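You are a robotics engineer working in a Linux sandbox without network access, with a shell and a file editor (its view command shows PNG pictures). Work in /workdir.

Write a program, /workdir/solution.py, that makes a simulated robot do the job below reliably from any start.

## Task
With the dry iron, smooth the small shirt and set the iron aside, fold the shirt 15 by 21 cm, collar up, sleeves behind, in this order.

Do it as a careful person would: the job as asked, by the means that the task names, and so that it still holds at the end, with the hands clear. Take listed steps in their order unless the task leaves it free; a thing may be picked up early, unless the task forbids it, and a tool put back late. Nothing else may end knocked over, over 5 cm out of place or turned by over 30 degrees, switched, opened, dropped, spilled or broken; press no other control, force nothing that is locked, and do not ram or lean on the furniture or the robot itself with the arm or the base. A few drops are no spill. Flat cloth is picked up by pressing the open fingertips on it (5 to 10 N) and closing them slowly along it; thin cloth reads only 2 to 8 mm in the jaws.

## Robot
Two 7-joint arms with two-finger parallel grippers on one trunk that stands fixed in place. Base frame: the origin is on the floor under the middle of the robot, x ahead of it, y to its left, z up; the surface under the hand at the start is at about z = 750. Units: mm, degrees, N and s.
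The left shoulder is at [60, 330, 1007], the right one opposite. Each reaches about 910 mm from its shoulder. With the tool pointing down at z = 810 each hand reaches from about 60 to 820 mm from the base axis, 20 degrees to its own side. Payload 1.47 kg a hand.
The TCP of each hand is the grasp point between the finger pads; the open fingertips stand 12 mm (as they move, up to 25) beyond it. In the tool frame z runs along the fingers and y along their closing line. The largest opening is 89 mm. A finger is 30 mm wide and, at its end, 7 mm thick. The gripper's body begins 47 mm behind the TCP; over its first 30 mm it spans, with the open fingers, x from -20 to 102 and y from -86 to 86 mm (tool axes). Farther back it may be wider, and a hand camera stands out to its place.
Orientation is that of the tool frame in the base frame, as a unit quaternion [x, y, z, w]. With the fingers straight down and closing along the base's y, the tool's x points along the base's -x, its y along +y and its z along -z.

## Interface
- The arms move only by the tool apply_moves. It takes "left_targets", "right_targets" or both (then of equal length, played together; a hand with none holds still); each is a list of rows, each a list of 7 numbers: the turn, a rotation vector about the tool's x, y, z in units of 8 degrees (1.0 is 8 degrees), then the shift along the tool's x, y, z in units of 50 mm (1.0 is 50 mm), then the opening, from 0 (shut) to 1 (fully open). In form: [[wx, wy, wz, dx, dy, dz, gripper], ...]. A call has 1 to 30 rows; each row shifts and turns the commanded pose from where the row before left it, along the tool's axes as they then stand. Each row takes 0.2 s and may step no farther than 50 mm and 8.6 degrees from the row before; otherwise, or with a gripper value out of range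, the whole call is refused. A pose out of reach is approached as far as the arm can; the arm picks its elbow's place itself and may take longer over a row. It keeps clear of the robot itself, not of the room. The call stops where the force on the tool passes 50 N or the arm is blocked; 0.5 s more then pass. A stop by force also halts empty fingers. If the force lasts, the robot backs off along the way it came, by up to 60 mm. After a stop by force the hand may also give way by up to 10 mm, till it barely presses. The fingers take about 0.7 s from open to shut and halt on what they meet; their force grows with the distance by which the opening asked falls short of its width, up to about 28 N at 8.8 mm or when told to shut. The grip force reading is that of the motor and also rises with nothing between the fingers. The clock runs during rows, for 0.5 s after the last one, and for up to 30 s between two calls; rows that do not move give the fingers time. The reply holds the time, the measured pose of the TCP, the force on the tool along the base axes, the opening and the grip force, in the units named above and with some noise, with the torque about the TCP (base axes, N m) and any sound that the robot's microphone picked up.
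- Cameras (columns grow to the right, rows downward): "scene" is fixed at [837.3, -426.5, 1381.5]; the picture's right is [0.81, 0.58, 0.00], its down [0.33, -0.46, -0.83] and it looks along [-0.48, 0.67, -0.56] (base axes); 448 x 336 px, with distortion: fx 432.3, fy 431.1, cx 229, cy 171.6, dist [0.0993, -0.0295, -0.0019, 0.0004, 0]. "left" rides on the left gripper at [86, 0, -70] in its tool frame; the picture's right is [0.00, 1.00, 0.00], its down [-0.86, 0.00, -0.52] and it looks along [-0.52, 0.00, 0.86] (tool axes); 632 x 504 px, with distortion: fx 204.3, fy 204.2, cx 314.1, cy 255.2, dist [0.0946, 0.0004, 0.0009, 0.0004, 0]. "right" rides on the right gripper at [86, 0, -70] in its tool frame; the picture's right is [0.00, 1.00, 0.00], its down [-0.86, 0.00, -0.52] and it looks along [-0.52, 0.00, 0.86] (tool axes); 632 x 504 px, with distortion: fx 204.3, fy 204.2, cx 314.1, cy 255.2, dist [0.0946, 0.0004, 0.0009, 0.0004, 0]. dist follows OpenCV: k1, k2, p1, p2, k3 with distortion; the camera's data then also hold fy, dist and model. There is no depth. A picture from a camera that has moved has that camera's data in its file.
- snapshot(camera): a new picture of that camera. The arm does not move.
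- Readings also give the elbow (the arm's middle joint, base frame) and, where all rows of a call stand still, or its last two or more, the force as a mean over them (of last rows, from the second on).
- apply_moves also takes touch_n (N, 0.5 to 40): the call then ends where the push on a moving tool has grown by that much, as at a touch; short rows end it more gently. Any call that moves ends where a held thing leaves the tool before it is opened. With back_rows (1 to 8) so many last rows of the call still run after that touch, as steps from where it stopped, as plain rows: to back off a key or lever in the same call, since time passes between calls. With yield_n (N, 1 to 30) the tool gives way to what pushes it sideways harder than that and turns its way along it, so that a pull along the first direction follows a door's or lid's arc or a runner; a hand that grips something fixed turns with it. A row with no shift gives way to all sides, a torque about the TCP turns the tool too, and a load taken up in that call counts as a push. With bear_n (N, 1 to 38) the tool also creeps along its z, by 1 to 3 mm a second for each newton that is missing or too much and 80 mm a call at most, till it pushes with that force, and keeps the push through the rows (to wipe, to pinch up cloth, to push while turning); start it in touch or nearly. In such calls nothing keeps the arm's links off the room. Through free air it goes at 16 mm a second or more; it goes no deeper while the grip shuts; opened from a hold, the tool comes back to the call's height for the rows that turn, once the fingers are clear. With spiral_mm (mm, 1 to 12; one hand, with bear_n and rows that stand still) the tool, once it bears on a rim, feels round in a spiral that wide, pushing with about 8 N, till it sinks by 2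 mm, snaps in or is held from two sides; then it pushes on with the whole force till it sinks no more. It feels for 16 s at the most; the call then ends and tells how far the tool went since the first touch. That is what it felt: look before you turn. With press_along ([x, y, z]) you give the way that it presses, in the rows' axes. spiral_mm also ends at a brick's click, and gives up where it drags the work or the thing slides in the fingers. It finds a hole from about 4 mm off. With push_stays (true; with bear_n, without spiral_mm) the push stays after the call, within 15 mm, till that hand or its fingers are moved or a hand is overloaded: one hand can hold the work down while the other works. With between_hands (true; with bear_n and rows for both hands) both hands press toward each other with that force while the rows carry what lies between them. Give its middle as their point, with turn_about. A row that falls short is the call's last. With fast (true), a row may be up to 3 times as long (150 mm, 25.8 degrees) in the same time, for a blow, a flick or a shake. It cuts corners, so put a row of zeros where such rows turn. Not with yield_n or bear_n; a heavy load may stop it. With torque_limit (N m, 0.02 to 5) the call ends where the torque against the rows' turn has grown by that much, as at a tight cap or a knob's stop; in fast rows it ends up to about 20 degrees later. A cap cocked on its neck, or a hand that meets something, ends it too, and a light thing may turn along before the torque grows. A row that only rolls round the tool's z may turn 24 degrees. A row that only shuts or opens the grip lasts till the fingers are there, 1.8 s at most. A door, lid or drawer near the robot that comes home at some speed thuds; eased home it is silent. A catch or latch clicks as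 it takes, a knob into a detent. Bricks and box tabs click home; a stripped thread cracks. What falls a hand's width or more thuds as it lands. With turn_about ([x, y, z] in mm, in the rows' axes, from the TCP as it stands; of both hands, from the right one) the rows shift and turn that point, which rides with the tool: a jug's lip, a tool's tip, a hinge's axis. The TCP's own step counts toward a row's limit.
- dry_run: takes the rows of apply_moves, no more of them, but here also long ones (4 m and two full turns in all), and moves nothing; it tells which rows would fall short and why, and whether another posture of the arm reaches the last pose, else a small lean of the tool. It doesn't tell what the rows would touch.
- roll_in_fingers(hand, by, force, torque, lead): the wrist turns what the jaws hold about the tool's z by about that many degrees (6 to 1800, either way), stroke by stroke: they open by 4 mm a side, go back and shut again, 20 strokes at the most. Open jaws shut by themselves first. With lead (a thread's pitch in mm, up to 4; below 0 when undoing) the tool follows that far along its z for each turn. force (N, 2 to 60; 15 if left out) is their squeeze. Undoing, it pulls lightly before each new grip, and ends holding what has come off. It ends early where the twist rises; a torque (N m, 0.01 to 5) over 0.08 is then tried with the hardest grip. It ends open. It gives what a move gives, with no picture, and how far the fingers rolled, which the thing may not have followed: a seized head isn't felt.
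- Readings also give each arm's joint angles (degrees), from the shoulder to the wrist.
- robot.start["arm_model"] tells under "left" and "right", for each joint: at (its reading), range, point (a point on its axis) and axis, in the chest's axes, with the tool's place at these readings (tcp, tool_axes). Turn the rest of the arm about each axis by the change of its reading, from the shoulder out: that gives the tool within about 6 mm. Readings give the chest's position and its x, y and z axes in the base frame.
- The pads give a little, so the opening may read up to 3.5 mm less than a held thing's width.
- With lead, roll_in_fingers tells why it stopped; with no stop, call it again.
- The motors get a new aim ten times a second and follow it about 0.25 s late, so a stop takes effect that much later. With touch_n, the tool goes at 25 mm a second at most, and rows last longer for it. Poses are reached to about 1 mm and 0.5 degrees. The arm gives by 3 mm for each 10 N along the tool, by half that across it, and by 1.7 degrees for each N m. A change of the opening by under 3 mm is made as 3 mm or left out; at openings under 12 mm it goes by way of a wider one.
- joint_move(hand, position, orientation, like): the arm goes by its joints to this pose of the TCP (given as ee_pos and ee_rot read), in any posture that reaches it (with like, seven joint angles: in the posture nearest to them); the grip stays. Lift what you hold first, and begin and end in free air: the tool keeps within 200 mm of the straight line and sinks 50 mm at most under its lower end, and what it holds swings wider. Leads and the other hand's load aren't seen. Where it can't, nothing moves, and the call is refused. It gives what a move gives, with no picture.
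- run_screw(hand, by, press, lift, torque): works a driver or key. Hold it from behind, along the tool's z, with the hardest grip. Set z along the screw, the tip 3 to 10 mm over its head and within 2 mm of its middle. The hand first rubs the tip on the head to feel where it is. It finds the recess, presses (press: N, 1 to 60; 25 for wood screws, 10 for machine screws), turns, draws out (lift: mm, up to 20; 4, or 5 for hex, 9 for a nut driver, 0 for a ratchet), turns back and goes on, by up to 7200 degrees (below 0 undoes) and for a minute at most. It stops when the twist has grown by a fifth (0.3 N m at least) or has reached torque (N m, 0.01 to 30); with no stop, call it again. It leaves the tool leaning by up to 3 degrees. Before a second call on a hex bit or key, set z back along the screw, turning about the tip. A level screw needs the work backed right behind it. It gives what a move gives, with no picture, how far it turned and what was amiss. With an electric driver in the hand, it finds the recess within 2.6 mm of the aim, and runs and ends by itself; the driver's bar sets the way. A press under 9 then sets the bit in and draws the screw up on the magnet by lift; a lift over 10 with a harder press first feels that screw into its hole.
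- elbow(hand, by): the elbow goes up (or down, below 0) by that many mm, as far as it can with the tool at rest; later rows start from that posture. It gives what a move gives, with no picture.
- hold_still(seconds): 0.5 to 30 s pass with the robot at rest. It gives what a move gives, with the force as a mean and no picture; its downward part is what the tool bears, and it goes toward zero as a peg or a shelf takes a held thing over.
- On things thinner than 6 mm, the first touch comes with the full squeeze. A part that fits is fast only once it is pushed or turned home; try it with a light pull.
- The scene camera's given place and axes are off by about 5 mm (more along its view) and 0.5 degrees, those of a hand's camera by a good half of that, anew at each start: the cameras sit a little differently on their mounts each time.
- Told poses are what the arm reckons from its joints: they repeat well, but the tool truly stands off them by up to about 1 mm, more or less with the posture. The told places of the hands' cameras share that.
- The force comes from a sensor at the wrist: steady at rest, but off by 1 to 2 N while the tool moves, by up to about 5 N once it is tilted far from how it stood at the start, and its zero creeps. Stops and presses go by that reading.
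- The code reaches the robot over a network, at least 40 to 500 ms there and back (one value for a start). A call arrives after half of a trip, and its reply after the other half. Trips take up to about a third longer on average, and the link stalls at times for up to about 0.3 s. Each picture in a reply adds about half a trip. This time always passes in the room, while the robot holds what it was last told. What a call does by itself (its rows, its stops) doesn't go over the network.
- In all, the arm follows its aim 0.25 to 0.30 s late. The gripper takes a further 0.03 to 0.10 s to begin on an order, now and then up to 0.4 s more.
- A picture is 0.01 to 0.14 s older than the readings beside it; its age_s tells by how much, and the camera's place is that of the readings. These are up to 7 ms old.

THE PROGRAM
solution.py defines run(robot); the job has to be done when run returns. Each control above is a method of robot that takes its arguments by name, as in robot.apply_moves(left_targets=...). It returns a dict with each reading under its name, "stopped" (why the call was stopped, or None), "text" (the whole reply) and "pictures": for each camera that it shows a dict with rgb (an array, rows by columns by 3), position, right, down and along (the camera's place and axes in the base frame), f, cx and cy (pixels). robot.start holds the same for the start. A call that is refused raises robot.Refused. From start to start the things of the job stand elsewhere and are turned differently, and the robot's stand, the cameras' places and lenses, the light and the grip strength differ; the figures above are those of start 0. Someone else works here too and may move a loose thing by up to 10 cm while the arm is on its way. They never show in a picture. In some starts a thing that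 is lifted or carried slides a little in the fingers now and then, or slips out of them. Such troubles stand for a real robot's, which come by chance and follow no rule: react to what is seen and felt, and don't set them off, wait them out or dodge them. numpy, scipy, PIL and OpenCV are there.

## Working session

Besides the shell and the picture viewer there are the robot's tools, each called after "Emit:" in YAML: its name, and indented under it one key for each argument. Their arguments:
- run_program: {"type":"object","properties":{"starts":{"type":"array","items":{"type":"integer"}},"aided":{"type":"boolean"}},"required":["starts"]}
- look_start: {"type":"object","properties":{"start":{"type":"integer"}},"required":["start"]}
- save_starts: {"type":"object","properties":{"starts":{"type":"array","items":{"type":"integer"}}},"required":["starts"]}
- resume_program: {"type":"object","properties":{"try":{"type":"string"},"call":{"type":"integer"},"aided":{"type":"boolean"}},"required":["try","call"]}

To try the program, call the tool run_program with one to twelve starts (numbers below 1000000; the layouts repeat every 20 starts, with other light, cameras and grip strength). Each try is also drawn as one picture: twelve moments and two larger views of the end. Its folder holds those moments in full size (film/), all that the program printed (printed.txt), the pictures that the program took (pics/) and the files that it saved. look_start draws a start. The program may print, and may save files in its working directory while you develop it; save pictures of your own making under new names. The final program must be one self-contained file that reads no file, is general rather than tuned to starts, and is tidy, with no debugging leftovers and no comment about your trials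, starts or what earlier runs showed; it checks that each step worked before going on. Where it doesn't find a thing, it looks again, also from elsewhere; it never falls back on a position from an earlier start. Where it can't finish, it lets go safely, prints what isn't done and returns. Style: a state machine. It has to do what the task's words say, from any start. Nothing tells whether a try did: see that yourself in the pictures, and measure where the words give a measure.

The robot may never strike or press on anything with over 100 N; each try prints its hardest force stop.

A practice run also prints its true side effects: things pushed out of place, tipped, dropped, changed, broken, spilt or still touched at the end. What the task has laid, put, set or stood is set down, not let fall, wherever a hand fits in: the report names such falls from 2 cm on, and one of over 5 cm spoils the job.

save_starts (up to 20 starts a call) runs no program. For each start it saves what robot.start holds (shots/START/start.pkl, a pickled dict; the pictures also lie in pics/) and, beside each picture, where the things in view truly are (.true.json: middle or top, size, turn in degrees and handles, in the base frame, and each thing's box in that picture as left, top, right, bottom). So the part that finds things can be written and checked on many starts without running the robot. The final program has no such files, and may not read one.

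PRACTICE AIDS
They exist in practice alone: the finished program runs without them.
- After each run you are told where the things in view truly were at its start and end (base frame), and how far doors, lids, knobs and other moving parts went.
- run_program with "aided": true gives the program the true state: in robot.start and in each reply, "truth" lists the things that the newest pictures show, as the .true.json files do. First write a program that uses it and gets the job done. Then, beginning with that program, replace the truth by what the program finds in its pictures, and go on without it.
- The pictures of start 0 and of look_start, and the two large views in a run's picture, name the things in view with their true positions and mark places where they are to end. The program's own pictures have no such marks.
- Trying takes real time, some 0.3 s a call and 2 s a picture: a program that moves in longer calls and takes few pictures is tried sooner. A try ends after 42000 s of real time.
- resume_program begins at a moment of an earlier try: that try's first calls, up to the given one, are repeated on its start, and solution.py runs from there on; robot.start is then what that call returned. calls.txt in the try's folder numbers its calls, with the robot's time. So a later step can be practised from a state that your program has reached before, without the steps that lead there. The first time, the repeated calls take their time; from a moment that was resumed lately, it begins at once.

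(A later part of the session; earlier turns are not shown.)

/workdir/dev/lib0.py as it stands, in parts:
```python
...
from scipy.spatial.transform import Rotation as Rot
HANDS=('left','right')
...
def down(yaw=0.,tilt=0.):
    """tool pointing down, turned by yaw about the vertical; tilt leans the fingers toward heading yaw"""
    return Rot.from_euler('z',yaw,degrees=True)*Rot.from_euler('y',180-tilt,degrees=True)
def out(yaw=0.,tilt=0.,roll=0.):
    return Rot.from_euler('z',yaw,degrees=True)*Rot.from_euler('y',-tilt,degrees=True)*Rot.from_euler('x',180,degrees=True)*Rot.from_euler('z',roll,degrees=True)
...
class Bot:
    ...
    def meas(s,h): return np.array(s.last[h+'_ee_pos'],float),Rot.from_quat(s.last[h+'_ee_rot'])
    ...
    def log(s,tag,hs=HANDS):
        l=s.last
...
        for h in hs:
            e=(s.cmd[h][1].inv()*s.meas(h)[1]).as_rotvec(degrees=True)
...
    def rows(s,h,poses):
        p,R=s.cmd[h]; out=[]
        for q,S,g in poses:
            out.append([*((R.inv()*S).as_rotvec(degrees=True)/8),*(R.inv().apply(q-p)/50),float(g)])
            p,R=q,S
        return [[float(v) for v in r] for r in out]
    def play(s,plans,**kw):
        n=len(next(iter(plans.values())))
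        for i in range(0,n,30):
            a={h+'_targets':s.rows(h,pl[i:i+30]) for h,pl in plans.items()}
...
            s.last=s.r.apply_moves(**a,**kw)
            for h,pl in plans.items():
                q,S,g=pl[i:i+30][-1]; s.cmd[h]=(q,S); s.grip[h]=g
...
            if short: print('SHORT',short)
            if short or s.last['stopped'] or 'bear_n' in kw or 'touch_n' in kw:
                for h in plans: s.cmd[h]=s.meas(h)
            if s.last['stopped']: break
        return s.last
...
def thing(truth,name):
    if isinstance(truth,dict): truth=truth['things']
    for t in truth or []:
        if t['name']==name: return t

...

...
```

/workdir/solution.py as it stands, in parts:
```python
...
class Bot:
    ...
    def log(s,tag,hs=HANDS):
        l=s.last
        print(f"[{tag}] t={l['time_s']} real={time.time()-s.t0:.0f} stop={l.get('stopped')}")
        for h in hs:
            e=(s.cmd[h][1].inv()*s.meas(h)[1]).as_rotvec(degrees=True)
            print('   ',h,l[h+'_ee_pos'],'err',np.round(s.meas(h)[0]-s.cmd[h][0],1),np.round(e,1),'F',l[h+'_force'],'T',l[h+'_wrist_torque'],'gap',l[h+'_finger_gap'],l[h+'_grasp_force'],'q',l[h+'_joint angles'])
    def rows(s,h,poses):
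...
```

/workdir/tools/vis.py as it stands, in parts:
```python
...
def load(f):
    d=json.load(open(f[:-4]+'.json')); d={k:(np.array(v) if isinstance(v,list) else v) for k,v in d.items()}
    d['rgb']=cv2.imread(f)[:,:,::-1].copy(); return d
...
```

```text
   back 130 0 0 0 -> left hand would fall short: row 5, 6 (row 5: the arm would meet the other arm; short by 39.0 mm and 0.0 degrees; no clear posture reaches the last pose from here; it does with the tool turned by [-3.0, -15.0, 0.0] degrees about the base axes)
   back 130 0 0 20 -> left hand would fall short: row 4, 5, 6 (row 4: the arm would meet the other arm; short by 51.0 mm and 0.0 degrees; another posture of the arm reaches the last pose)

start 19: the program ran to its end; ended at 10 s after 24 calls; force stops 0; side effects: none; picture: runs/005_start19/film.png
truly, at the start (base frame, mm): dry iron middle [618.0, 350.0, 816.0], turned 0.0 degrees; small shirt middle [504.0, -20.0, 752.0], its own corners (two of the hem, then the upper outer ends) [[337.0, -187.0, 751.0], [313.0, 119.0, 751.0], [661.0, 124.0, 753.0], [681.0, -138.0, 754.0]], the middle of its top edge [704.0, -4.0, 756.0], 100% lying open; handkerchief middle [626.0, -376.0, 751.0], its own corners [[501.0, -245.0, 751.0], [492.0, -483.0, 752.0], [734.0, -496.0, 752.0], [744.0, -259.0, 751.0]], 100% lying open
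truly, at the end (base frame, mm): dry iron middle [618.0, 350.0, 816.0], turned 0.0 degrees; small shirt middle [504.0, -20.0, 752.0], its own corners (two of the hem, then the upper outer ends) [[337.0, -187.0, 751.0], [313.0, 119.0, 751.0], [661.0, 124.0, 753.0], [681.0, -138.0, 754.0]], the middle of its top edge [704.0, -4.0, 756.0], 100% lying open; ironing basin middle [365.0, -509.0, 780.0], turned -86.0 degrees; socket switch middle [568.0, 472.0, 797.0], turned to 11.0 degrees (shut -11.0, open 11.0); heat dial of the iron middle [666.0, 352.0, 876.0], turned to 270.0 degrees (shut 0.0, open 270.0); iron rest middle [618.0, 350.0, 755.0], turned -88.0 degrees; handkerchief middle [626.0, -376.0, 751.0], its own corners [[501.0, -245.0, 751.0], [492.0, -483.0, 752.0], [734.0, -496.0, 752.0], [744.0, -259.0, 751.0]], 100% lying open; iron plug middle [635.0, 472.0, 800.0], turned 0.0 degrees; yellow duster middle [564.0, -600.0, 753.0], its own corners [[495.0, -526.0, 753.0], [492.0, -664.0, 754.0], [629.0, -672.0, 753.0], [632.0, -534.0, 755.0]], 100% lying open
truly, parts that move: socket switch turns from -11 (shut) to 11 (open) degrees: 11 at the start, 11 to 11 on the way, 11 at the end; heat dial of the iron turns from 0 (shut) to 270 (open) degrees: 270 at the start, 270 to 270 on the way, 270 at the end
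8.0, 754.0]], 'lies_open': 1.0, 'neck': [704.0, -4.0, 756.0]}, {'name': 'ironing basin', 'centre': [365.0, -509.0, 780.0], 'size': [290.0, 220.0, 60.0], 'yaw': -86.0, 'tilt': 0, 'foot_top_z': [750.0, 810.0]}, {'name': 'socket switch', 'centre': [568.0, 472.0, 797.0], 'moves': 'turns', 'axis': [0.0, 1.0, 0.0], 'pivot': [568.0, 472.0, 795.0], 'now': 11.0, 'shut_open': [-11.0, 11.0]}, {'name': 'heat dial of the iron', 'centre': [666.0, 352.0, 876.0], 'moves': 'turns', 'axis': [0.0, 0.0, 1.0], 'pivot': [666.0, 352.0, 871.0], 'now': 270.0, 'shut_open': [0.0, 270.0]}, {'name': 'iron rest', 'centre': [618.0, 350.0, 755.0], 'size': [135.0, 235.0, 10.0], 'yaw': -88.0, 'tilt': 0, 'foot_top_z': [750.0, 759.0]}, {'name': 'handkerchief', 'centre': [626.0, -376.0, 751.0], 'corners': [[744.0, -259.0, 751.0], [501.0, -245.0, 751.0], [492.0, -483.0, 752.0], [734.0, -496.0, 752.0]], 'top_z': 753.0, 'own_corners': [[501.0, -245.0, 751.0], [492.0, -483.0, 752.0], [734.0, -496.0, 752.0], [744.0, -259.0, 751.0]], 'lies_open': 1.0}, {'name': 'iron plug', 'centre': [635.0, 472.0, 800.0], 'size': [38.0, 36.0, 41.0], 'yaw': 0.0, 'tilt': 0, 'foot_top_z': [779.0, 820.0]}, {'name': 'yellow duster', 'centre': [564.0, -600.0, 753.0], 'corners': [[632.0, -534.0, 755.0], [495.0, -526.0, 753.0], [492.0, -664.0, 754.0], [629.0, -672.0, 753.0]], 'top_z': 755.0, 'own_corners': [[495.0, -526.0, 753.0], [492.0, -664.0, 754.0], [629.0, -672.0, 753.0], [632.0, -534.0, 755.0]], 'lies_open': 1.0}], 'pictures': {}}
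   rad 0 0 0 0 -> every row is in reach
   rad 0 0 20 0 -> every row is in reach
   rad 0 0 35 0 -> every row is in reach
   rad 0 0 20 20 -> every row is in reach
   rad 0 0 35 25 -> every row is in reach
   sw 30 0 20 0 -> every row is in reach
   sw 30 0 35 0 -> every row is in reach
   sw 30 30 35 25 -> every row is in reach
   sw 15 15 35 25 -> every row is in reach
   back 130 0 0 0 -> every row is in reach
   back 130 0 0 20 -> every row is in reach
side 1 {'right': (array([343.,  98.]), 513), 'left': (array([541., 176.]), 505)}
   rad 0 0 0 0 -> every row is in reach
   rad 0 0 20 0 -> every row is in reach
   rad 0 0 35 0 -> every row is in reach
   rad 0 0 20 20 -> every row is in reach
   rad 0 0 35 25 -> every row is in reach
   sw 30 0 20 0 -> every row is in reach
   sw 30 0 35 0 -> every row is in reach
   sw 30 30 35 25 -> every row is in reach
   sw 15 15 35 25 -> every row is in reach
   back 130 0 0 0 -> every row is in reach
   back 130 0 0 20 -> every row is in reach
```

```bash
cd /workdir; for s in 1 13 12; do echo == $s; cat runs/005_start$s/printed.txt | sed 's/ q \[.*//' | cut -c1-200; done; head -c 5000 runs/005_start5/printed.txt
```

```text
== 1
[shut 4] t=6.6 real=28 stop=None
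    left [598.0, 301.1, 857.3] err [ 0.  -0.9  0.3] [0.1 0.1 0.2] F [0.3, 0.8, 0.6] T [-0.02, 0.12, -0.07] gap 28.3 27.6
  lifted {'centre': [618.0, 300.0, 866.0], 'yaw': 0.0, 'tilt': 0, 'handles': [[594.0, 302.0, 911.0]]}
[still] t=10.3 real=60 stop=None
    left [597.6, 301.4, 907.1] err [-0.4 -0.6  0.1] [0.1 0.2 0.2] F [0.7, -0.1, -8.9] T [0.04, -0.04, 0.05] gap 28.3 27.8
   {'centre': [618.0, 300.0, 866.0], 'yaw': 0.0, 'tilt': 0, 'handles': [[594.0, 301.0, 911.0]]}
[down] t=12.8 real=86 stop=None
    left [597.9, 300.7, 857.2] err [-0.1 -1.3  1.2] [0.  0.  0.3] F [-0.4, 0.3, -6.3] T [-0.05, -0.09, 0.03] gap 28.3 28.1
   {'centre': [618.0, 300.0, 816.0], 'yaw': 0.0, 'tilt': 0, 'handles': [[594.0, 301.0, 861.0]]}
[shut -12] t=16.3 real=105 stop=None
    left [582.6, 300.2, 857.5] err [ 0.6 -0.8  0.5] [ 0.1 -0.   0.3] F [1.5, 1.6, 0.2] T [-0.01, 0.04, -0.08] gap 28.1 28.3
  lifted {'centre': [617.0, 299.0, 865.0], 'yaw': 0.0, 'tilt': 0, 'handles': [[593.0, 300.0, 910.0]]}
[still] t=19.9 real=135 stop=None
    left [581.8, 300.1, 907.0] err [-0.2 -0.9  0. ] [-0.1  0.2  0.3] F [0.7, 0.0, -9.0] T [0.02, 0.09, 0.05] gap 28.1 27.8
   {'centre': [618.0, 299.0, 866.0], 'yaw': 0.0, 'tilt': 0, 'handles': [[593.0, 300.0, 910.0]]}
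[down] t=22.4 real=163 stop=None
    left [582.8, 300.0, 857.6] err [ 0.8 -1.   1.6] [-0.1  0.1  0.3] F [0.2, 0.1, -6.3] T [0.01, 0.08, 0.06] gap 28.1 28.0
   {'centre': [618.0, 299.0, 816.0], 'yaw': 0.0, 'tilt': 0, 'handles': [[594.0, 300.0, 861.0]]}
[shut 20] t=26.3 real=183 stop=None
    left [613.5, 299.2, 857.5] err [-0.5 -0.8  0.5] [-0.1  0.1  0.3] F [0.0, 1.3, 0.3] T [-0.01, 0.02, -0.02] gap 29.5 27.6
  lifted {'centre': [643.0, 297.0, 866.0], 'yaw': 0.0, 'tilt': 33, 'handles': [[599.0, 299.0, 891.0]]}
[still] t=30.1 real=215 stop=None
    left [613.8, 298.7, 907.0] err [-0.2 -1.3  0. ] [-0.1 -0.2  0.3] F [-0.3, 0.2, -8.8] T [-0.01, 0.15, -0.01] gap 29.5 27.7
   {'centre': [643.0, 297.0, 865.0], 'yaw': 0.0, 'tilt': 33, 'handles': [[599.0, 299.0, 890.0]]}
[down] t=32.7 real=242 stop=None
    left [615.3, 298.6, 859.3] err [ 1.3 -1.4  3.3] [-0.1  0.6  0.2] F [1.7, 0.2, -1.6] T [-0.01, 0.01, 0.02] gap 29.5 27.6
   {'centre': [621.0, 297.0, 816.0], 'yaw': 0.0, 'tilt': 0, 'handles': [[597.0, 299.0, 861.0]]}
== 13
[shut -12] t=6.8 real=27 stop=None
    left [581.5, 252.2, 856.7] err [-0.5  0.2 -0.3] [-0.  -0.2  0.1] F [0.5, -0.8, 0.2] T [-0.02, 0.07, 0.03] gap 28.4 27.7
  lifted {'centre': [618.0, 251.0, 867.0], 'yaw': 0.0, 'tilt': 1, 'handles': [[594.0, 252.0, 912.0]]}
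[still] t=9.9 real=59 stop=None
    left [581.8, 252.6, 907.6] err [-0.2  0.6  0.6] [0.1 0.1 0. ] F [0.9, 0.3, -9.0] T [-0.02, 0.12, 0.03] gap 28.4 27.9
   {'centre': [619.0, 251.0, 867.0], 'yaw': 0.0, 'tilt': 1, 'handles': [[594.0, 252.0, 912.0]]}
[down] t=11.8 real=84 stop=None
    left [581.7, 252.8, 856.8] err [-0.3  0.8  0.8] [0.1 0.1 0.1] F [0.1, 0.2, -7.6] T [-0.01, 0.15, 0.01] gap 28.4 27.6
   {'centre': [619.0, 251.0, 816.0], 'yaw': 0.0, 'tilt': 0, 'handles': [[595.0, 253.0, 861.0]]}
[shut 20] t=16.1 real=114 stop=None
    left [614.3, 252.8, 858.8] err [-0.7 -0.2  1.8] [0.1 0.1 0.1] F [-2.5, -0.5, 2.4] T [-0.18, 0.01, -0.09] gap 28.8 27.9
  lifted {'centre': [647.0, 252.0, 866.0], 'yaw': 0.0, 'tilt': 30, 'handles': [[604.0, 254.0, 893.0]]}
[still] t=19.4 real=153 stop=None
    left [614.0, 253.3, 907.2] err [-1.   0.3  0.2] [ 0.1 -0.3  0. ] F [0.3, 0.3, -9.2] T [-0.02, 0.19, -0.02] gap 28.8 27.9
   {'centre': [647.0, 252.0, 866.0], 'yaw': 0.0, 'tilt': 30, 'handles': [[604.0, 254.0, 893.0]]}
[down] t=21.2 real=175 stop=None
    left [615.9, 253.6, 859.8] err [0.9 0.6 3.8] [0.1 0.5 0. ] F [1.0, 0.1, -0.3] T [0.08, 0.1, 0.07] gap 28.8 27.6
   {'centre': [628.0, 252.0, 816.0], 'yaw': 0.0, 'tilt': 0, 'handles': [[604.0, 254.0, 861.0]]}
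[shut 4] t=25.3 real=205 stop=None
    left [607.5, 254.2, 858.1] err [-0.5  0.2  1.1] [-0.4  0.2  0.1] F [0.7, -0.7, 1.6] T [0.03, -0.02, 0.14] gap 28.4 27.8
  lifted {'centre': [639.0, 253.0, 868.0], 'yaw': 0.0, 'tilt': 16, 'handles': [[603.0, 255.0, 905.0]]}
[still] t=28.4 real=241 stop=None
    left [606.7, 254.5, 907.5] err [-1.3  0.5  0.5] [ 0.  -0.2  0.4] F [0.0, 0.4, -8.9] T [-0.03, 0.11, -0.03] gap 28.4 28.4
   {'centre': [639.0, 253.0, 868.0], 'yaw': 0.0, 'tilt': 16, 'handles': [[603.0, 254.0, 904.0]]}
[down] t=30.3 real=267 stop=None
    left [608.5, 254.2, 859.1] err [0.5 0.2 3.1] [0.1 0.2 0.2] F [0.9, 0.2, -1.4] T [-0.14, 0.08, -0.02] gap 28.4 27.8
   {'centre': [628.0, 252.0, 816.0], 'yaw': 0.0, 'tilt': 0, 'handles': [[604.0, 254.0, 861.0]]}
== 12
[shut 4] t=7.1 real=28 stop=None
    left [697.1, 351.6, 846.7] err [-0.9 -0.4 -0.3] [-0.2  0.1 -0.1] F [0.2, -0.4, -0.1] T [0.03, -0.05, -0.02] gap 28.7 24.6
  lifted {'centre': [719.0, 351.0, 865.0], 'yaw': 0.0, 'tilt': 1, 'handles': [[695.0, 352.0, 910.0]]}
[still] t=10.6 real=60 stop=None
    left [698.1, 352.1, 896.3] err [ 0.1  0.1 -0.7] [-0.2  0.1 -0.3] F [0.3, -0.1, -9.0] T [0.02, -0.06, 0.04] gap 28.1 24.7
   {'centre': [719.0, 351.0, 865.0], 'yaw': 0.0, 'tilt': 1, 'handles': [[695.0, 352.0, 910.0]]}
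[down] t=13.0 real=88 stop=None
    left [698.0, 351.4, 847.1] err [ 0.  -0.6  1.1] [-0.2 -0.2 -0.2] F [0.7, 0.0, -4.9] T [0.0, 0.21, -0.01] gap 28.1 24.8
   {'centre': [719.0, 350.0, 816.0], 'yaw': 0.0, 'tilt': 0, 'handles': [[695.0, 352.0, 861.0]]}
[shut -12] t=16.3 real=104 stop=None
    left [682.5, 351.0, 846.2] err [-0.5 -1.  -0.8] [-0.2 -0.1 -0.2] F [0.1, 0.3, -0.4] T [0.0, -0.06, 0.0] gap 28.7 23.7
  lifted {'centre': [719.0, 351.0, 865.0], 'yaw': 0.0, 'tilt': 0, 'handles': [[695.0, 353.0, 910.0]]}
[still] t=19.9 real=140 stop=None
    left [682.3, 351.9, 896.3] err [-0.7 -0.1 -0.7] [-0.3  0.  -0.3] F [0.4, -0.2, -9.3] T [0.04, 0.08, 0.04] gap 28.1 24.5
   {'centre': [719.0, 351.0, 865.0], 'yaw': 0.0, 'tilt': 0, 'handles': [[695.0, 352.0, 910.0]]}
[down] t=22.2 real=165 stop=None
    left [682.8, 351.5, 846.9] err [-0.2 -0.5  0.9] [-0.3  0.  -0.2] F [0.6, -0.2, -6.9] T [0.03, 0.16, 0.0] gap 28.1 24.3
   {'centre': [719.0, 351.0, 816.0], 'yaw': 0.0, 'tilt': 0, 'handles': [[695.0, 352.0, 861.0]]}
[shut -24] t=26.1 real=190 stop=None
    left [670.8, 351.2, 848.4] err [-0.2 -0.8  1.4] [-0.3  0.3 -0.3] F [3.1, -0.5, 1.5] T [0.0, 0.06, 0.03] gap 28.4 25.6
  lifted {'centre': [700.0, 350.0, 847.0], 'yaw': 1.0, 'tilt': 18, 'handles': [[692.0, 352.0, 897.0]]}
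[still] t=29.6 real=227 stop=None
    left [671.1, 351.2, 896.8] err [ 0.1 -0.8 -0.2] [-0.3  0.2 -0.5] F [0.9, -0.3, -8.2] T [0.0, -0.16, 0.06] gap 28.4 24.5
   {'centre': [700.0, 350.0, 846.0], 'yaw': 0.0, 'tilt': 18, 'handles': [[691.0, 352.0, 897.0]]}
[down] t=31.9 real=252 stop=None
    left [671.3, 351.6, 849.7] err [ 0.3 -0.4  3.7] [-0.2  0.2 -0.3] F [-3.4, -0.1, 1.1] T [0.04, -0.06, 0.03] gap 28.4 24.8
   {'centre': [716.0, 351.0, 816.0], 'yaw': 1.0, 'tilt': 0, 'handles': [[692.0, 352.0, 861.0]]}
[home] t=7.5 real=28 stop=None
    left [379.9, 300.3, 950.1] err [0. 0. 0.] [0. 0. 0.] F [0.4, 0.2, 0.2] T [-0.02, 0.06, 0.01] gap 88.7 0.1 q [-34.2, -34.9, 35.0, 145.5, 21.0, 65.8, -23.2]
    right [379.7, -299.8, 950.1] err [0.2 0.2 0.1] [ 0.   0.  -0.1] F [-0.1, 0.0, 0.3] T [0.01, -0.01, 0.0] gap 88.7 0.0 q [-35.1, -35.6, 35.9, 145.7, 21.7, 66.0, -23.7]
side -1 {'left': (array([ 532., -277.]), 769), 'right': (array([ 744., -297.]), 685)}
{'stopped': None, 'text': 'left hand would fall short: row 1, 2, 3, 4 (row 1: the arm is stretched; short by 59.0 mm and 4.0 degrees; another posture of the arm reaches the last pose)\nright hand would fall short: row 6 (row 6: the arm would meet the other arm; short by 50.0 mm and 0.0 degrees; another posture of the arm reaches the last pose)', 'left hand would fall short': 'row 1, 2, 3, 4 (row 1: the arm is stretched; short by 59.0 mm and 4.0 degrees; another posture of the arm reaches the last pose)', 'right hand would fall short': 'row 6 (row 6: the arm would meet the other arm; short by 50.0 mm and 0.0 degrees; another posture of the arm reaches the last pose)', 'truth': [{'name': 'dry iron', 'centre': [768.0, 250.0, 816.0], 'size': [230.0, 115.0, 113.0], 'yaw': 0.0, 'tilt': 0, 'foot_top_z': [759.0, 872.0], 'handles': [[744.0, 252.0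, 861.0]]}, {'name': 'small shirt', 'centre': [654.0, -120.0, 752.0], 'corners': [[845.0, -215.0, 754.0], [664.0, 108.0, 755.0], [437.0, -29.0, 751.0], [509.0, -306.0, 751.0]], 'top_z': 778.0, 'own_corners': [[509.0, -306.0, 751.0], [447.0, -5.0, 751.0], [792.0, 43.0, 754.0], [845.0, -215.0, 754.0]], 'lies_open': 1.0, 'neck': [850.0, -79.0, 756.0]}, {'name': 'socket switch', 'centre': [718.0, 372.0, 797.0], 'moves': 'turns', 'axis': [0.0, 1.0, 0.0], 'pivot': [718.0, 372.0, 795.0], 'now': 11.0, 'shut_open': [-11.0, 11.0]}, {'name': 'ironing basin', 'centre': [512.0, -628.0, 780.0], 'size': [290.0, 220.0, 60.0], 'yaw': -88.0, 'tilt': 0, 'foot_top_z': [750.0, 810.0]}, {'name': 'iron plug', 'centre': [785.0, 372.0, 800.0], 'size': [38.0, 36.0, 41.0], 'yaw': 0.0, 'tilt': 0, 'foot_top_z': [779.0, 820.0]}, {'name': 'iron rest', 'centre': [768.0, 250.0, 755.0], 'size': [135.0, 235.0, 10.0], 'yaw': -88.0, 'tilt': 0, 'foot_top_z': [750.0, 759.0]}, {'name': 'heat dial of the iron', 'centre': [816.0, 252.0, 876.0], 'moves': 'turns', 'axis': [0.0, 0.0, 1.0], 'pivot': [816.0, 252.0, 871.0], 'now': 270.0, 'shut_open': [0.0, 270.0]}], 'pictures': {}}
   rad 0 0 0 0 -> left hand would fall short: row 1, 2, 3, 4 (row 1: the arm is stretched; short by 59.0 mm and 4.0 degrees; another posture of the arm reaches the last pose) | right hand would fall short: row 6 (row 6: the arm would meet the other arm; short by 50.0 mm and 0.0 degrees; another posture of the arm reaches the last pose)
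   rad 0 0 20 0 -> every row is in reach
   rad 0 0 35 0 -> every row is in reach
   rad 0 0 20 20 -> every row is in reach
   rad 0 0 35 25 -> every row is in reach
   sw 30 0 20 0 -> every row is in reach
   sw 30 0 35 0 -> every row is in reach
   sw 30 30 35 25 -> every row is in reach
   sw 15 15 35 25 -> every row is in reach
   back 130 0 0 0 -> left hand would fall short: row 1, 2, 3, 4 (row 1: the arm is stretched; short by 58.0 mm and 16.0 degrees; another posture of the arm reaches the last pose) | right hand would fall short: row 6 (row 6: the arm would meet the other arm; short by 50.0 mm and 0.0 degrees; another posture of the arm reaches the last pose)
   back 130 0 0 20 -> left hand would fall short: row 1, 2, 3, 4 (row 1: the arm is stretched; short by 58.0 mm and 16.0 degrees; another posture of the arm reaches the last pose) | right hand would fall short: row 4 (row 4: the arm would meet the other arm; short by 50.0 mm and 0.0 degrees; another posture of the arm reaches the last pose)
side 1 {'right': (array([479., -23.]), 520), 'left': (array([667.,  79.]), 656)}
   rad 0 0 0 0 -> left hand would fall short: row 4, 5, 6 (row 4: the arm is stretched; short by 23.0 mm and 0.0 degrees; no clear posture reaches the last pose from here)
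   rad 0 0 20 0 -> left hand would fall short: row 4, 5, 6 (row 4: the arm is stretched; short by 23.0 mm and 0.0 degrees; no clear posture reaches the last pose from here)
   rad 0 0 35 0 -> left hand would fall short: row 4, 5, 6 (row 4: the arm is stretched; short by 23.0 mm and 0.0 degrees; no clear posture reaches the last pose from here)
   rad 0 0 20 20 -> left hand would fall short: row 6 (row 6: the arm is stretched; short by 22.0 mm and 0.0 degrees; no clear posture reaches the last pose from here; it does with the tool turned by [-12.0, -28.0, 0.0] degrees about the base axes)
   rad 0 0 35 25 -> every row is in reach
   sw 30 0 20 0 -> left hand would fall short: row 4, 5, 6 (row 4: the arm is stretched; short by 23.0 mm and 0.0 degrees; no clear posture reaches the last pose from here)
   sw 30 0 35 0 -> left hand would fall short: row 4, 5, 6 (row 4: the arm is stretched; short by 23.0 mm and 0.0 degrees; no clear 
```

```bash
cd /workdir
python3 - <<'E'
s=open('/workdir/dev/lib0.py').read()
s=s.replace("HANDS=('left','right')","""HANDS=('left','right')
def print(*a):
    with open('log.txt','a') as f: f.write(' '.join(str(x) for x in a)+'\\n')""")
s=s.replace("""            print('   ',h,l[h+'_ee_pos'],'err',np.round(s.meas(h)[0]-s.cmd[h][0],1),np.round(e,1),'F',l[h+'_force'],'T',l[h+'_wrist_torque'],'gap',l[h+'_finger_gap'],l[h+'_grasp_force'],'q',l[h+'_joint angles'])""",
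"""            print('   ',h[0],np.round(l[h+'_ee_pos'],1).tolist(),'F',l[h+'_force'],'gap',l[h+'_finger_gap'],l[h+'_grasp_force'],'q',[round(x) for x in l[h+'_joint angles']])""")
s=s.replace("""stop={l.get('stopped')}")""","""{str(l.get('stopped') or '')[:70]}")""")
s=s.replace("""            a={h+'_targets':s.rows(h,pl[i:i+30]) for h,pl in plans.items()}""","""            a={h+'_targets':s.rows(h,pl[i:i+30]) for h,pl in plans.items()}
            if max(np.linalg.norm(r[3:6]) for v in a.values() for r in v)>1: raise RuntimeError('long row')""")
s+='''
def sh_str(tr):
    t=thing(tr,'small shirt')
    return 'no shirt' if t is None else f"shirt c{[int(x) for x in t['centre']]} oc{[[int(x) for x in p] for p in t['own_corners']]} neck{[int(x) for x in t['neck']]} top{t['top_z']} open{t['lies_open']}"
def ir_str(tr):
    t=thing(tr,'dry iron'); return 'no iron' if t is None else f"iron h{t['handles'][0]} yaw{t['yaw']} tilt{t['tilt']}"
def dry(b,plans):
    r=b.r.dry_run(**{h+'_targets':b.rows(h,pl) for h,pl in plans.items()}); return r['text']
def ang(v): return float(np.degrees(np.arctan2(v[1],v[0])))
def wrap(a): return (a+180)%360-180
def ztouch(t): t=np.radians(abs(t)); return 752.5+24.5*np.cos(t)+15*np.sin(t)
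'''
open('/workdir/dev/lib0.py','w').write(s)
E
```

```text
(no output)
```

Emit:
save_starts:
  starts: [39,59,79,99,119,27,47]

```text
shots/39: start.pkl, pics/000_scene.true.json, pics/000_right.true.json, pics/000_left.true.json
shots/59: start.pkl, pics/000_scene.true.json, pics/000_right.true.json, pics/000_left.true.json
shots/79: start.pkl, pics/000_scene.true.json, pics/000_right.true.json, pics/000_left.true.json
shots/99: start.pkl, pics/000_scene.true.json, pics/000_right.true.json, pics/000_left.true.json
shots/119: start.pkl, pics/000_scene.true.json, pics/000_right.true.json, pics/000_left.true.json
shots/27: start.pkl, pics/000_scene.true.json, pics/000_right.true.json, pics/000_left.true.json
shots/47: start.pkl, pics/000_scene.true.json, pics/000_right.true.json, pics/000_left.true.json
```

```bash
cd /workdir; python3 -c "
import pickle
for s in (19,39,59,79,99,119,7,27,47):
    d=pickle.load(open(f'shots/{s}/start.pkl','rb')); p=d['pictures']
    print(s,d['left_ee_pos'],d['right_ee_pos'],p['scene']['position'],p['scene']['f'],p['left']['f'],p['right']['f'],p['left']['rgb'].shape)
"
```

```text
19 [261.9, 675.9, 1085.4] [520.9, -71.0, 1041.8] [1026.2  926.  1897.4] 449.1 204.3 204.3 (504, 632, 3)
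39 [396.2, 358.1, 1057.4] [384.3, -76.0, 1092.0] [ 835.1 -408.6 1397.9] 441.4 204.3 204.3 (504, 632, 3)
59 [429.7, 334.7, 1062.7] [459.0, -58.7, 1005.7] [ 889.3 -381.8 1876.5] 449.1 204.3 204.3 (504, 632, 3)
79 [494.1, 412.1, 1048.2] [458.8, -61.0, 1015.4] [ 918.7 -158.9 1544.6] 449.1 204.3 204.3 (504, 632, 3)
99 [373.1, 370.7, 1093.2] [460.9, -41.7, 1007.5] [ 898.3 -571.  1735.7] 449.1 204.3 204.3 (504, 632, 3)
119 [261.7, 676.0, 1019.7] [458.6, -63.2, 1021.8] [ 713.4  767.1 1671.8] 442.2 204.3 204.3 (504, 632, 3)
7 [404.8, 361.2, 1035.9] [450.6, -107.3, 1002.0] [ 754.2  627.1 1555.2] 377.5 204.3 204.3 (504, 632, 3)
27 [469.7, 398.4, 1064.0] [462.2, -23.8, 1061.9] [ 952.  -266.8 1516. ] 441.2 204.3 204.3 (504, 632, 3)
47 [501.4, 374.0, 1017.7] [388.2, -54.8, 1070.3] [1001.3  -63.9 1592. ] 449.1 204.3 204.3 (504, 632, 3)
```

```bash
cd /workdir && ls && cat dev/lib0.py
```

```text
dev
out
pics
runs
shots
solution.py
start0
tools
import time, pickle, json
import numpy as np, cv2
from scipy.spatial.transform import Rotation as Rot
HANDS=('left','right')
def print(*a):
    with open('log.txt','a') as f: f.write(' '.join(str(x) for x in a)+'\n')
def down(yaw=0.,tilt=0.):
    """tool pointing down, turned by yaw about the vertical; tilt leans the fingers toward heading yaw"""
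    return Rot.from_euler('z',yaw,degrees=True)*Rot.from_euler('y',180-tilt,degrees=True)
def out(yaw=0.,tilt=0.,roll=0.):
    return Rot.from_euler('z',yaw,degrees=True)*Rot.from_euler('y',-tilt,degrees=True)*Rot.from_euler('x',180,degrees=True)*Rot.from_euler('z',roll,degrees=True)
SH={'left':np.array([60.,330]),'right':np.array([60.,-330])}
def heading(h,p): d=np.array(p[:2])-SH[h]; return np.degrees(np.arctan2(d[1],d[0]))
class Bot:
    def jm(s,h,p,R):
        a=heading(h,p)*(-1 if h=='left' else 1)
        s.last=s.r.joint_move(hand=h,position=[float(v) for v in p],orientation=[float(v) for v in R.as_quat()],like=[a,10,0,100,0,60,0])
        s.cmd[h]=s.meas(h)
    def __init__(s,robot):
        s.r=robot; s.last=robot.start
        s.cmd={h:s.meas(h) for h in HANDS}
        s.grip={h:(1.0 if s.last[h+'_finger_gap']>85 else (0.0 if s.last[h+'_grasp_force']>5 else s.last[h+'_finger_gap']/89)) for h in HANDS}
        s.t0=time.time()
    def meas(s,h): return np.array(s.last[h+'_ee_pos'],float),Rot.from_quat(s.last[h+'_ee_rot'])
    def sync(s):
        for h in HANDS: s.cmd[h]=s.meas(h)
    def log(s,tag,hs=HANDS):
        l=s.last
        print(f"[{tag}] t={l['time_s']} real={time.time()-s.t0:.0f} {str(l.get('stopped') or '')[:70]}")
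        for h in hs:
            e=(s.cmd[h][1].inv()*s.meas(h)[1]).as_rotvec(degrees=True)
            print('   ',h[0],np.round(l[h+'_ee_pos'],1).tolist(),'F',l[h+'_force'],'gap',l[h+'_finger_gap'],l[h+'_grasp_force'],'q',[round(x) for x in l[h+'_joint angles']])
    def rows(s,h,poses):
        p,R=s.cmd[h]; out=[]
        for q,S,g in poses:
            out.append([*((R.inv()*S).as_rotvec(degrees=True)/8),*(R.inv().apply(q-p)/50),float(g)])
            p,R=q,S
        return [[float(v) for v in r] for r in out]
    def play(s,plans,**kw):
        n=len(next(iter(plans.values())))
        for i in range(0,n,30):
            a={h+'_targets':s.rows(h,pl[i:i+30]) for h,pl in plans.items()}
            if max(np.linalg.norm(r[3:6]) for v in a.values() for r in v)>1: raise RuntimeError('long row')
            s.last=s.r.apply_moves(**a,**kw)
            for h,pl in plans.items():
                q,S,g=pl[i:i+30][-1]; s.cmd[h]=(q,S); s.grip[h]=g
            short=[l for l in s.last['text'].split('\n') if 'out of reach' in l]
            if short: print('SHORT',short)
            if short or s.last['stopped'] or 'bear_n' in kw or 'touch_n' in kw:
                for h in plans: s.cmd[h]=s.meas(h)
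            if s.last['stopped']: break
        return s.last
    def line(s,h,q,S=None,g=None,n=None,step=40,start=None):
        p,R,g0=start or (*s.cmd[h],s.grip[h])
        q=np.array(q,float); S=R if S is None else S; g=g0 if g is None else g
        w=(R.inv()*S).as_rotvec()
        n=n or max(1,int(np.ceil(np.linalg.norm(q-p)/step)),int(np.ceil(np.degrees(np.linalg.norm(w))/7.5)))
        return [(p+(q-p)*k/n,R*Rot.from_rotvec(w*k/n),g0+(g-g0)*k/n) for k in range(1,n+1)]
    def go(s,h,q,S=None,g=None,step=40,n=None,**kw):
        return s.play({h:s.line(h,q,S,g,step=step,n=n)},**kw)
    def go2(s,tg,step=40,n=None,**kw):
        n=n or max(len(s.line(h,*t,step=step)) for h,t in tg.items())
        return s.play({h:s.line(h,*t,n=n) for h,t in tg.items()},**kw)
    def snap(s,c):
        r=s.r.snapshot(camera=c); s.last=r if 'left_ee_pos' in r else s.last
        s.truth=r.get('truth'); return r['pictures'][c]
def thing(truth,name):
    if isinstance(truth,dict): truth=truth['things']
    for t in truth or []:
        if t['name']==name: return t

def frame(sh):
    oc=np.array(sh['own_corners'])[:,:2]; O=(oc[0]+oc[1])/2; u=np.array(sh['neck'][:2])-O; u/=np.linalg.norm(u)
    v=np.array([-u[1],u[0]]); v=v if v[1]>0 else -v
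    return O,u,v

def sh_str(tr):
    t=thing(tr,'small shirt')
    return 'no shirt' if t is None else f"shirt c{[int(x) for x in t['centre']]} oc{[[int(x) for x in p] for p in t['own_corners']]} neck{[int(x) for x in t['neck']]} top{t['top_z']} open{t['lies_open']}"
def ir_str(tr):
    t=thing(tr,'dry iron'); return 'no iron' if t is None else f"iron h{t['handles'][0]} yaw{t['yaw']} tilt{t['tilt']}"
def dry(b,plans):
    r=b.r.dry_run(**{h+'_targets':b.rows(h,pl) for h,pl in plans.items()}); return r['text']
def ang(v): return float(np.degrees(np.arctan2(v[1],v[0])))
def wrap(a): return (a+180)%360-180
def ztouch(t): t=np.radians(abs(t)); return 752.5+24.5*np.cos(t)+15*np.sin(t)
```

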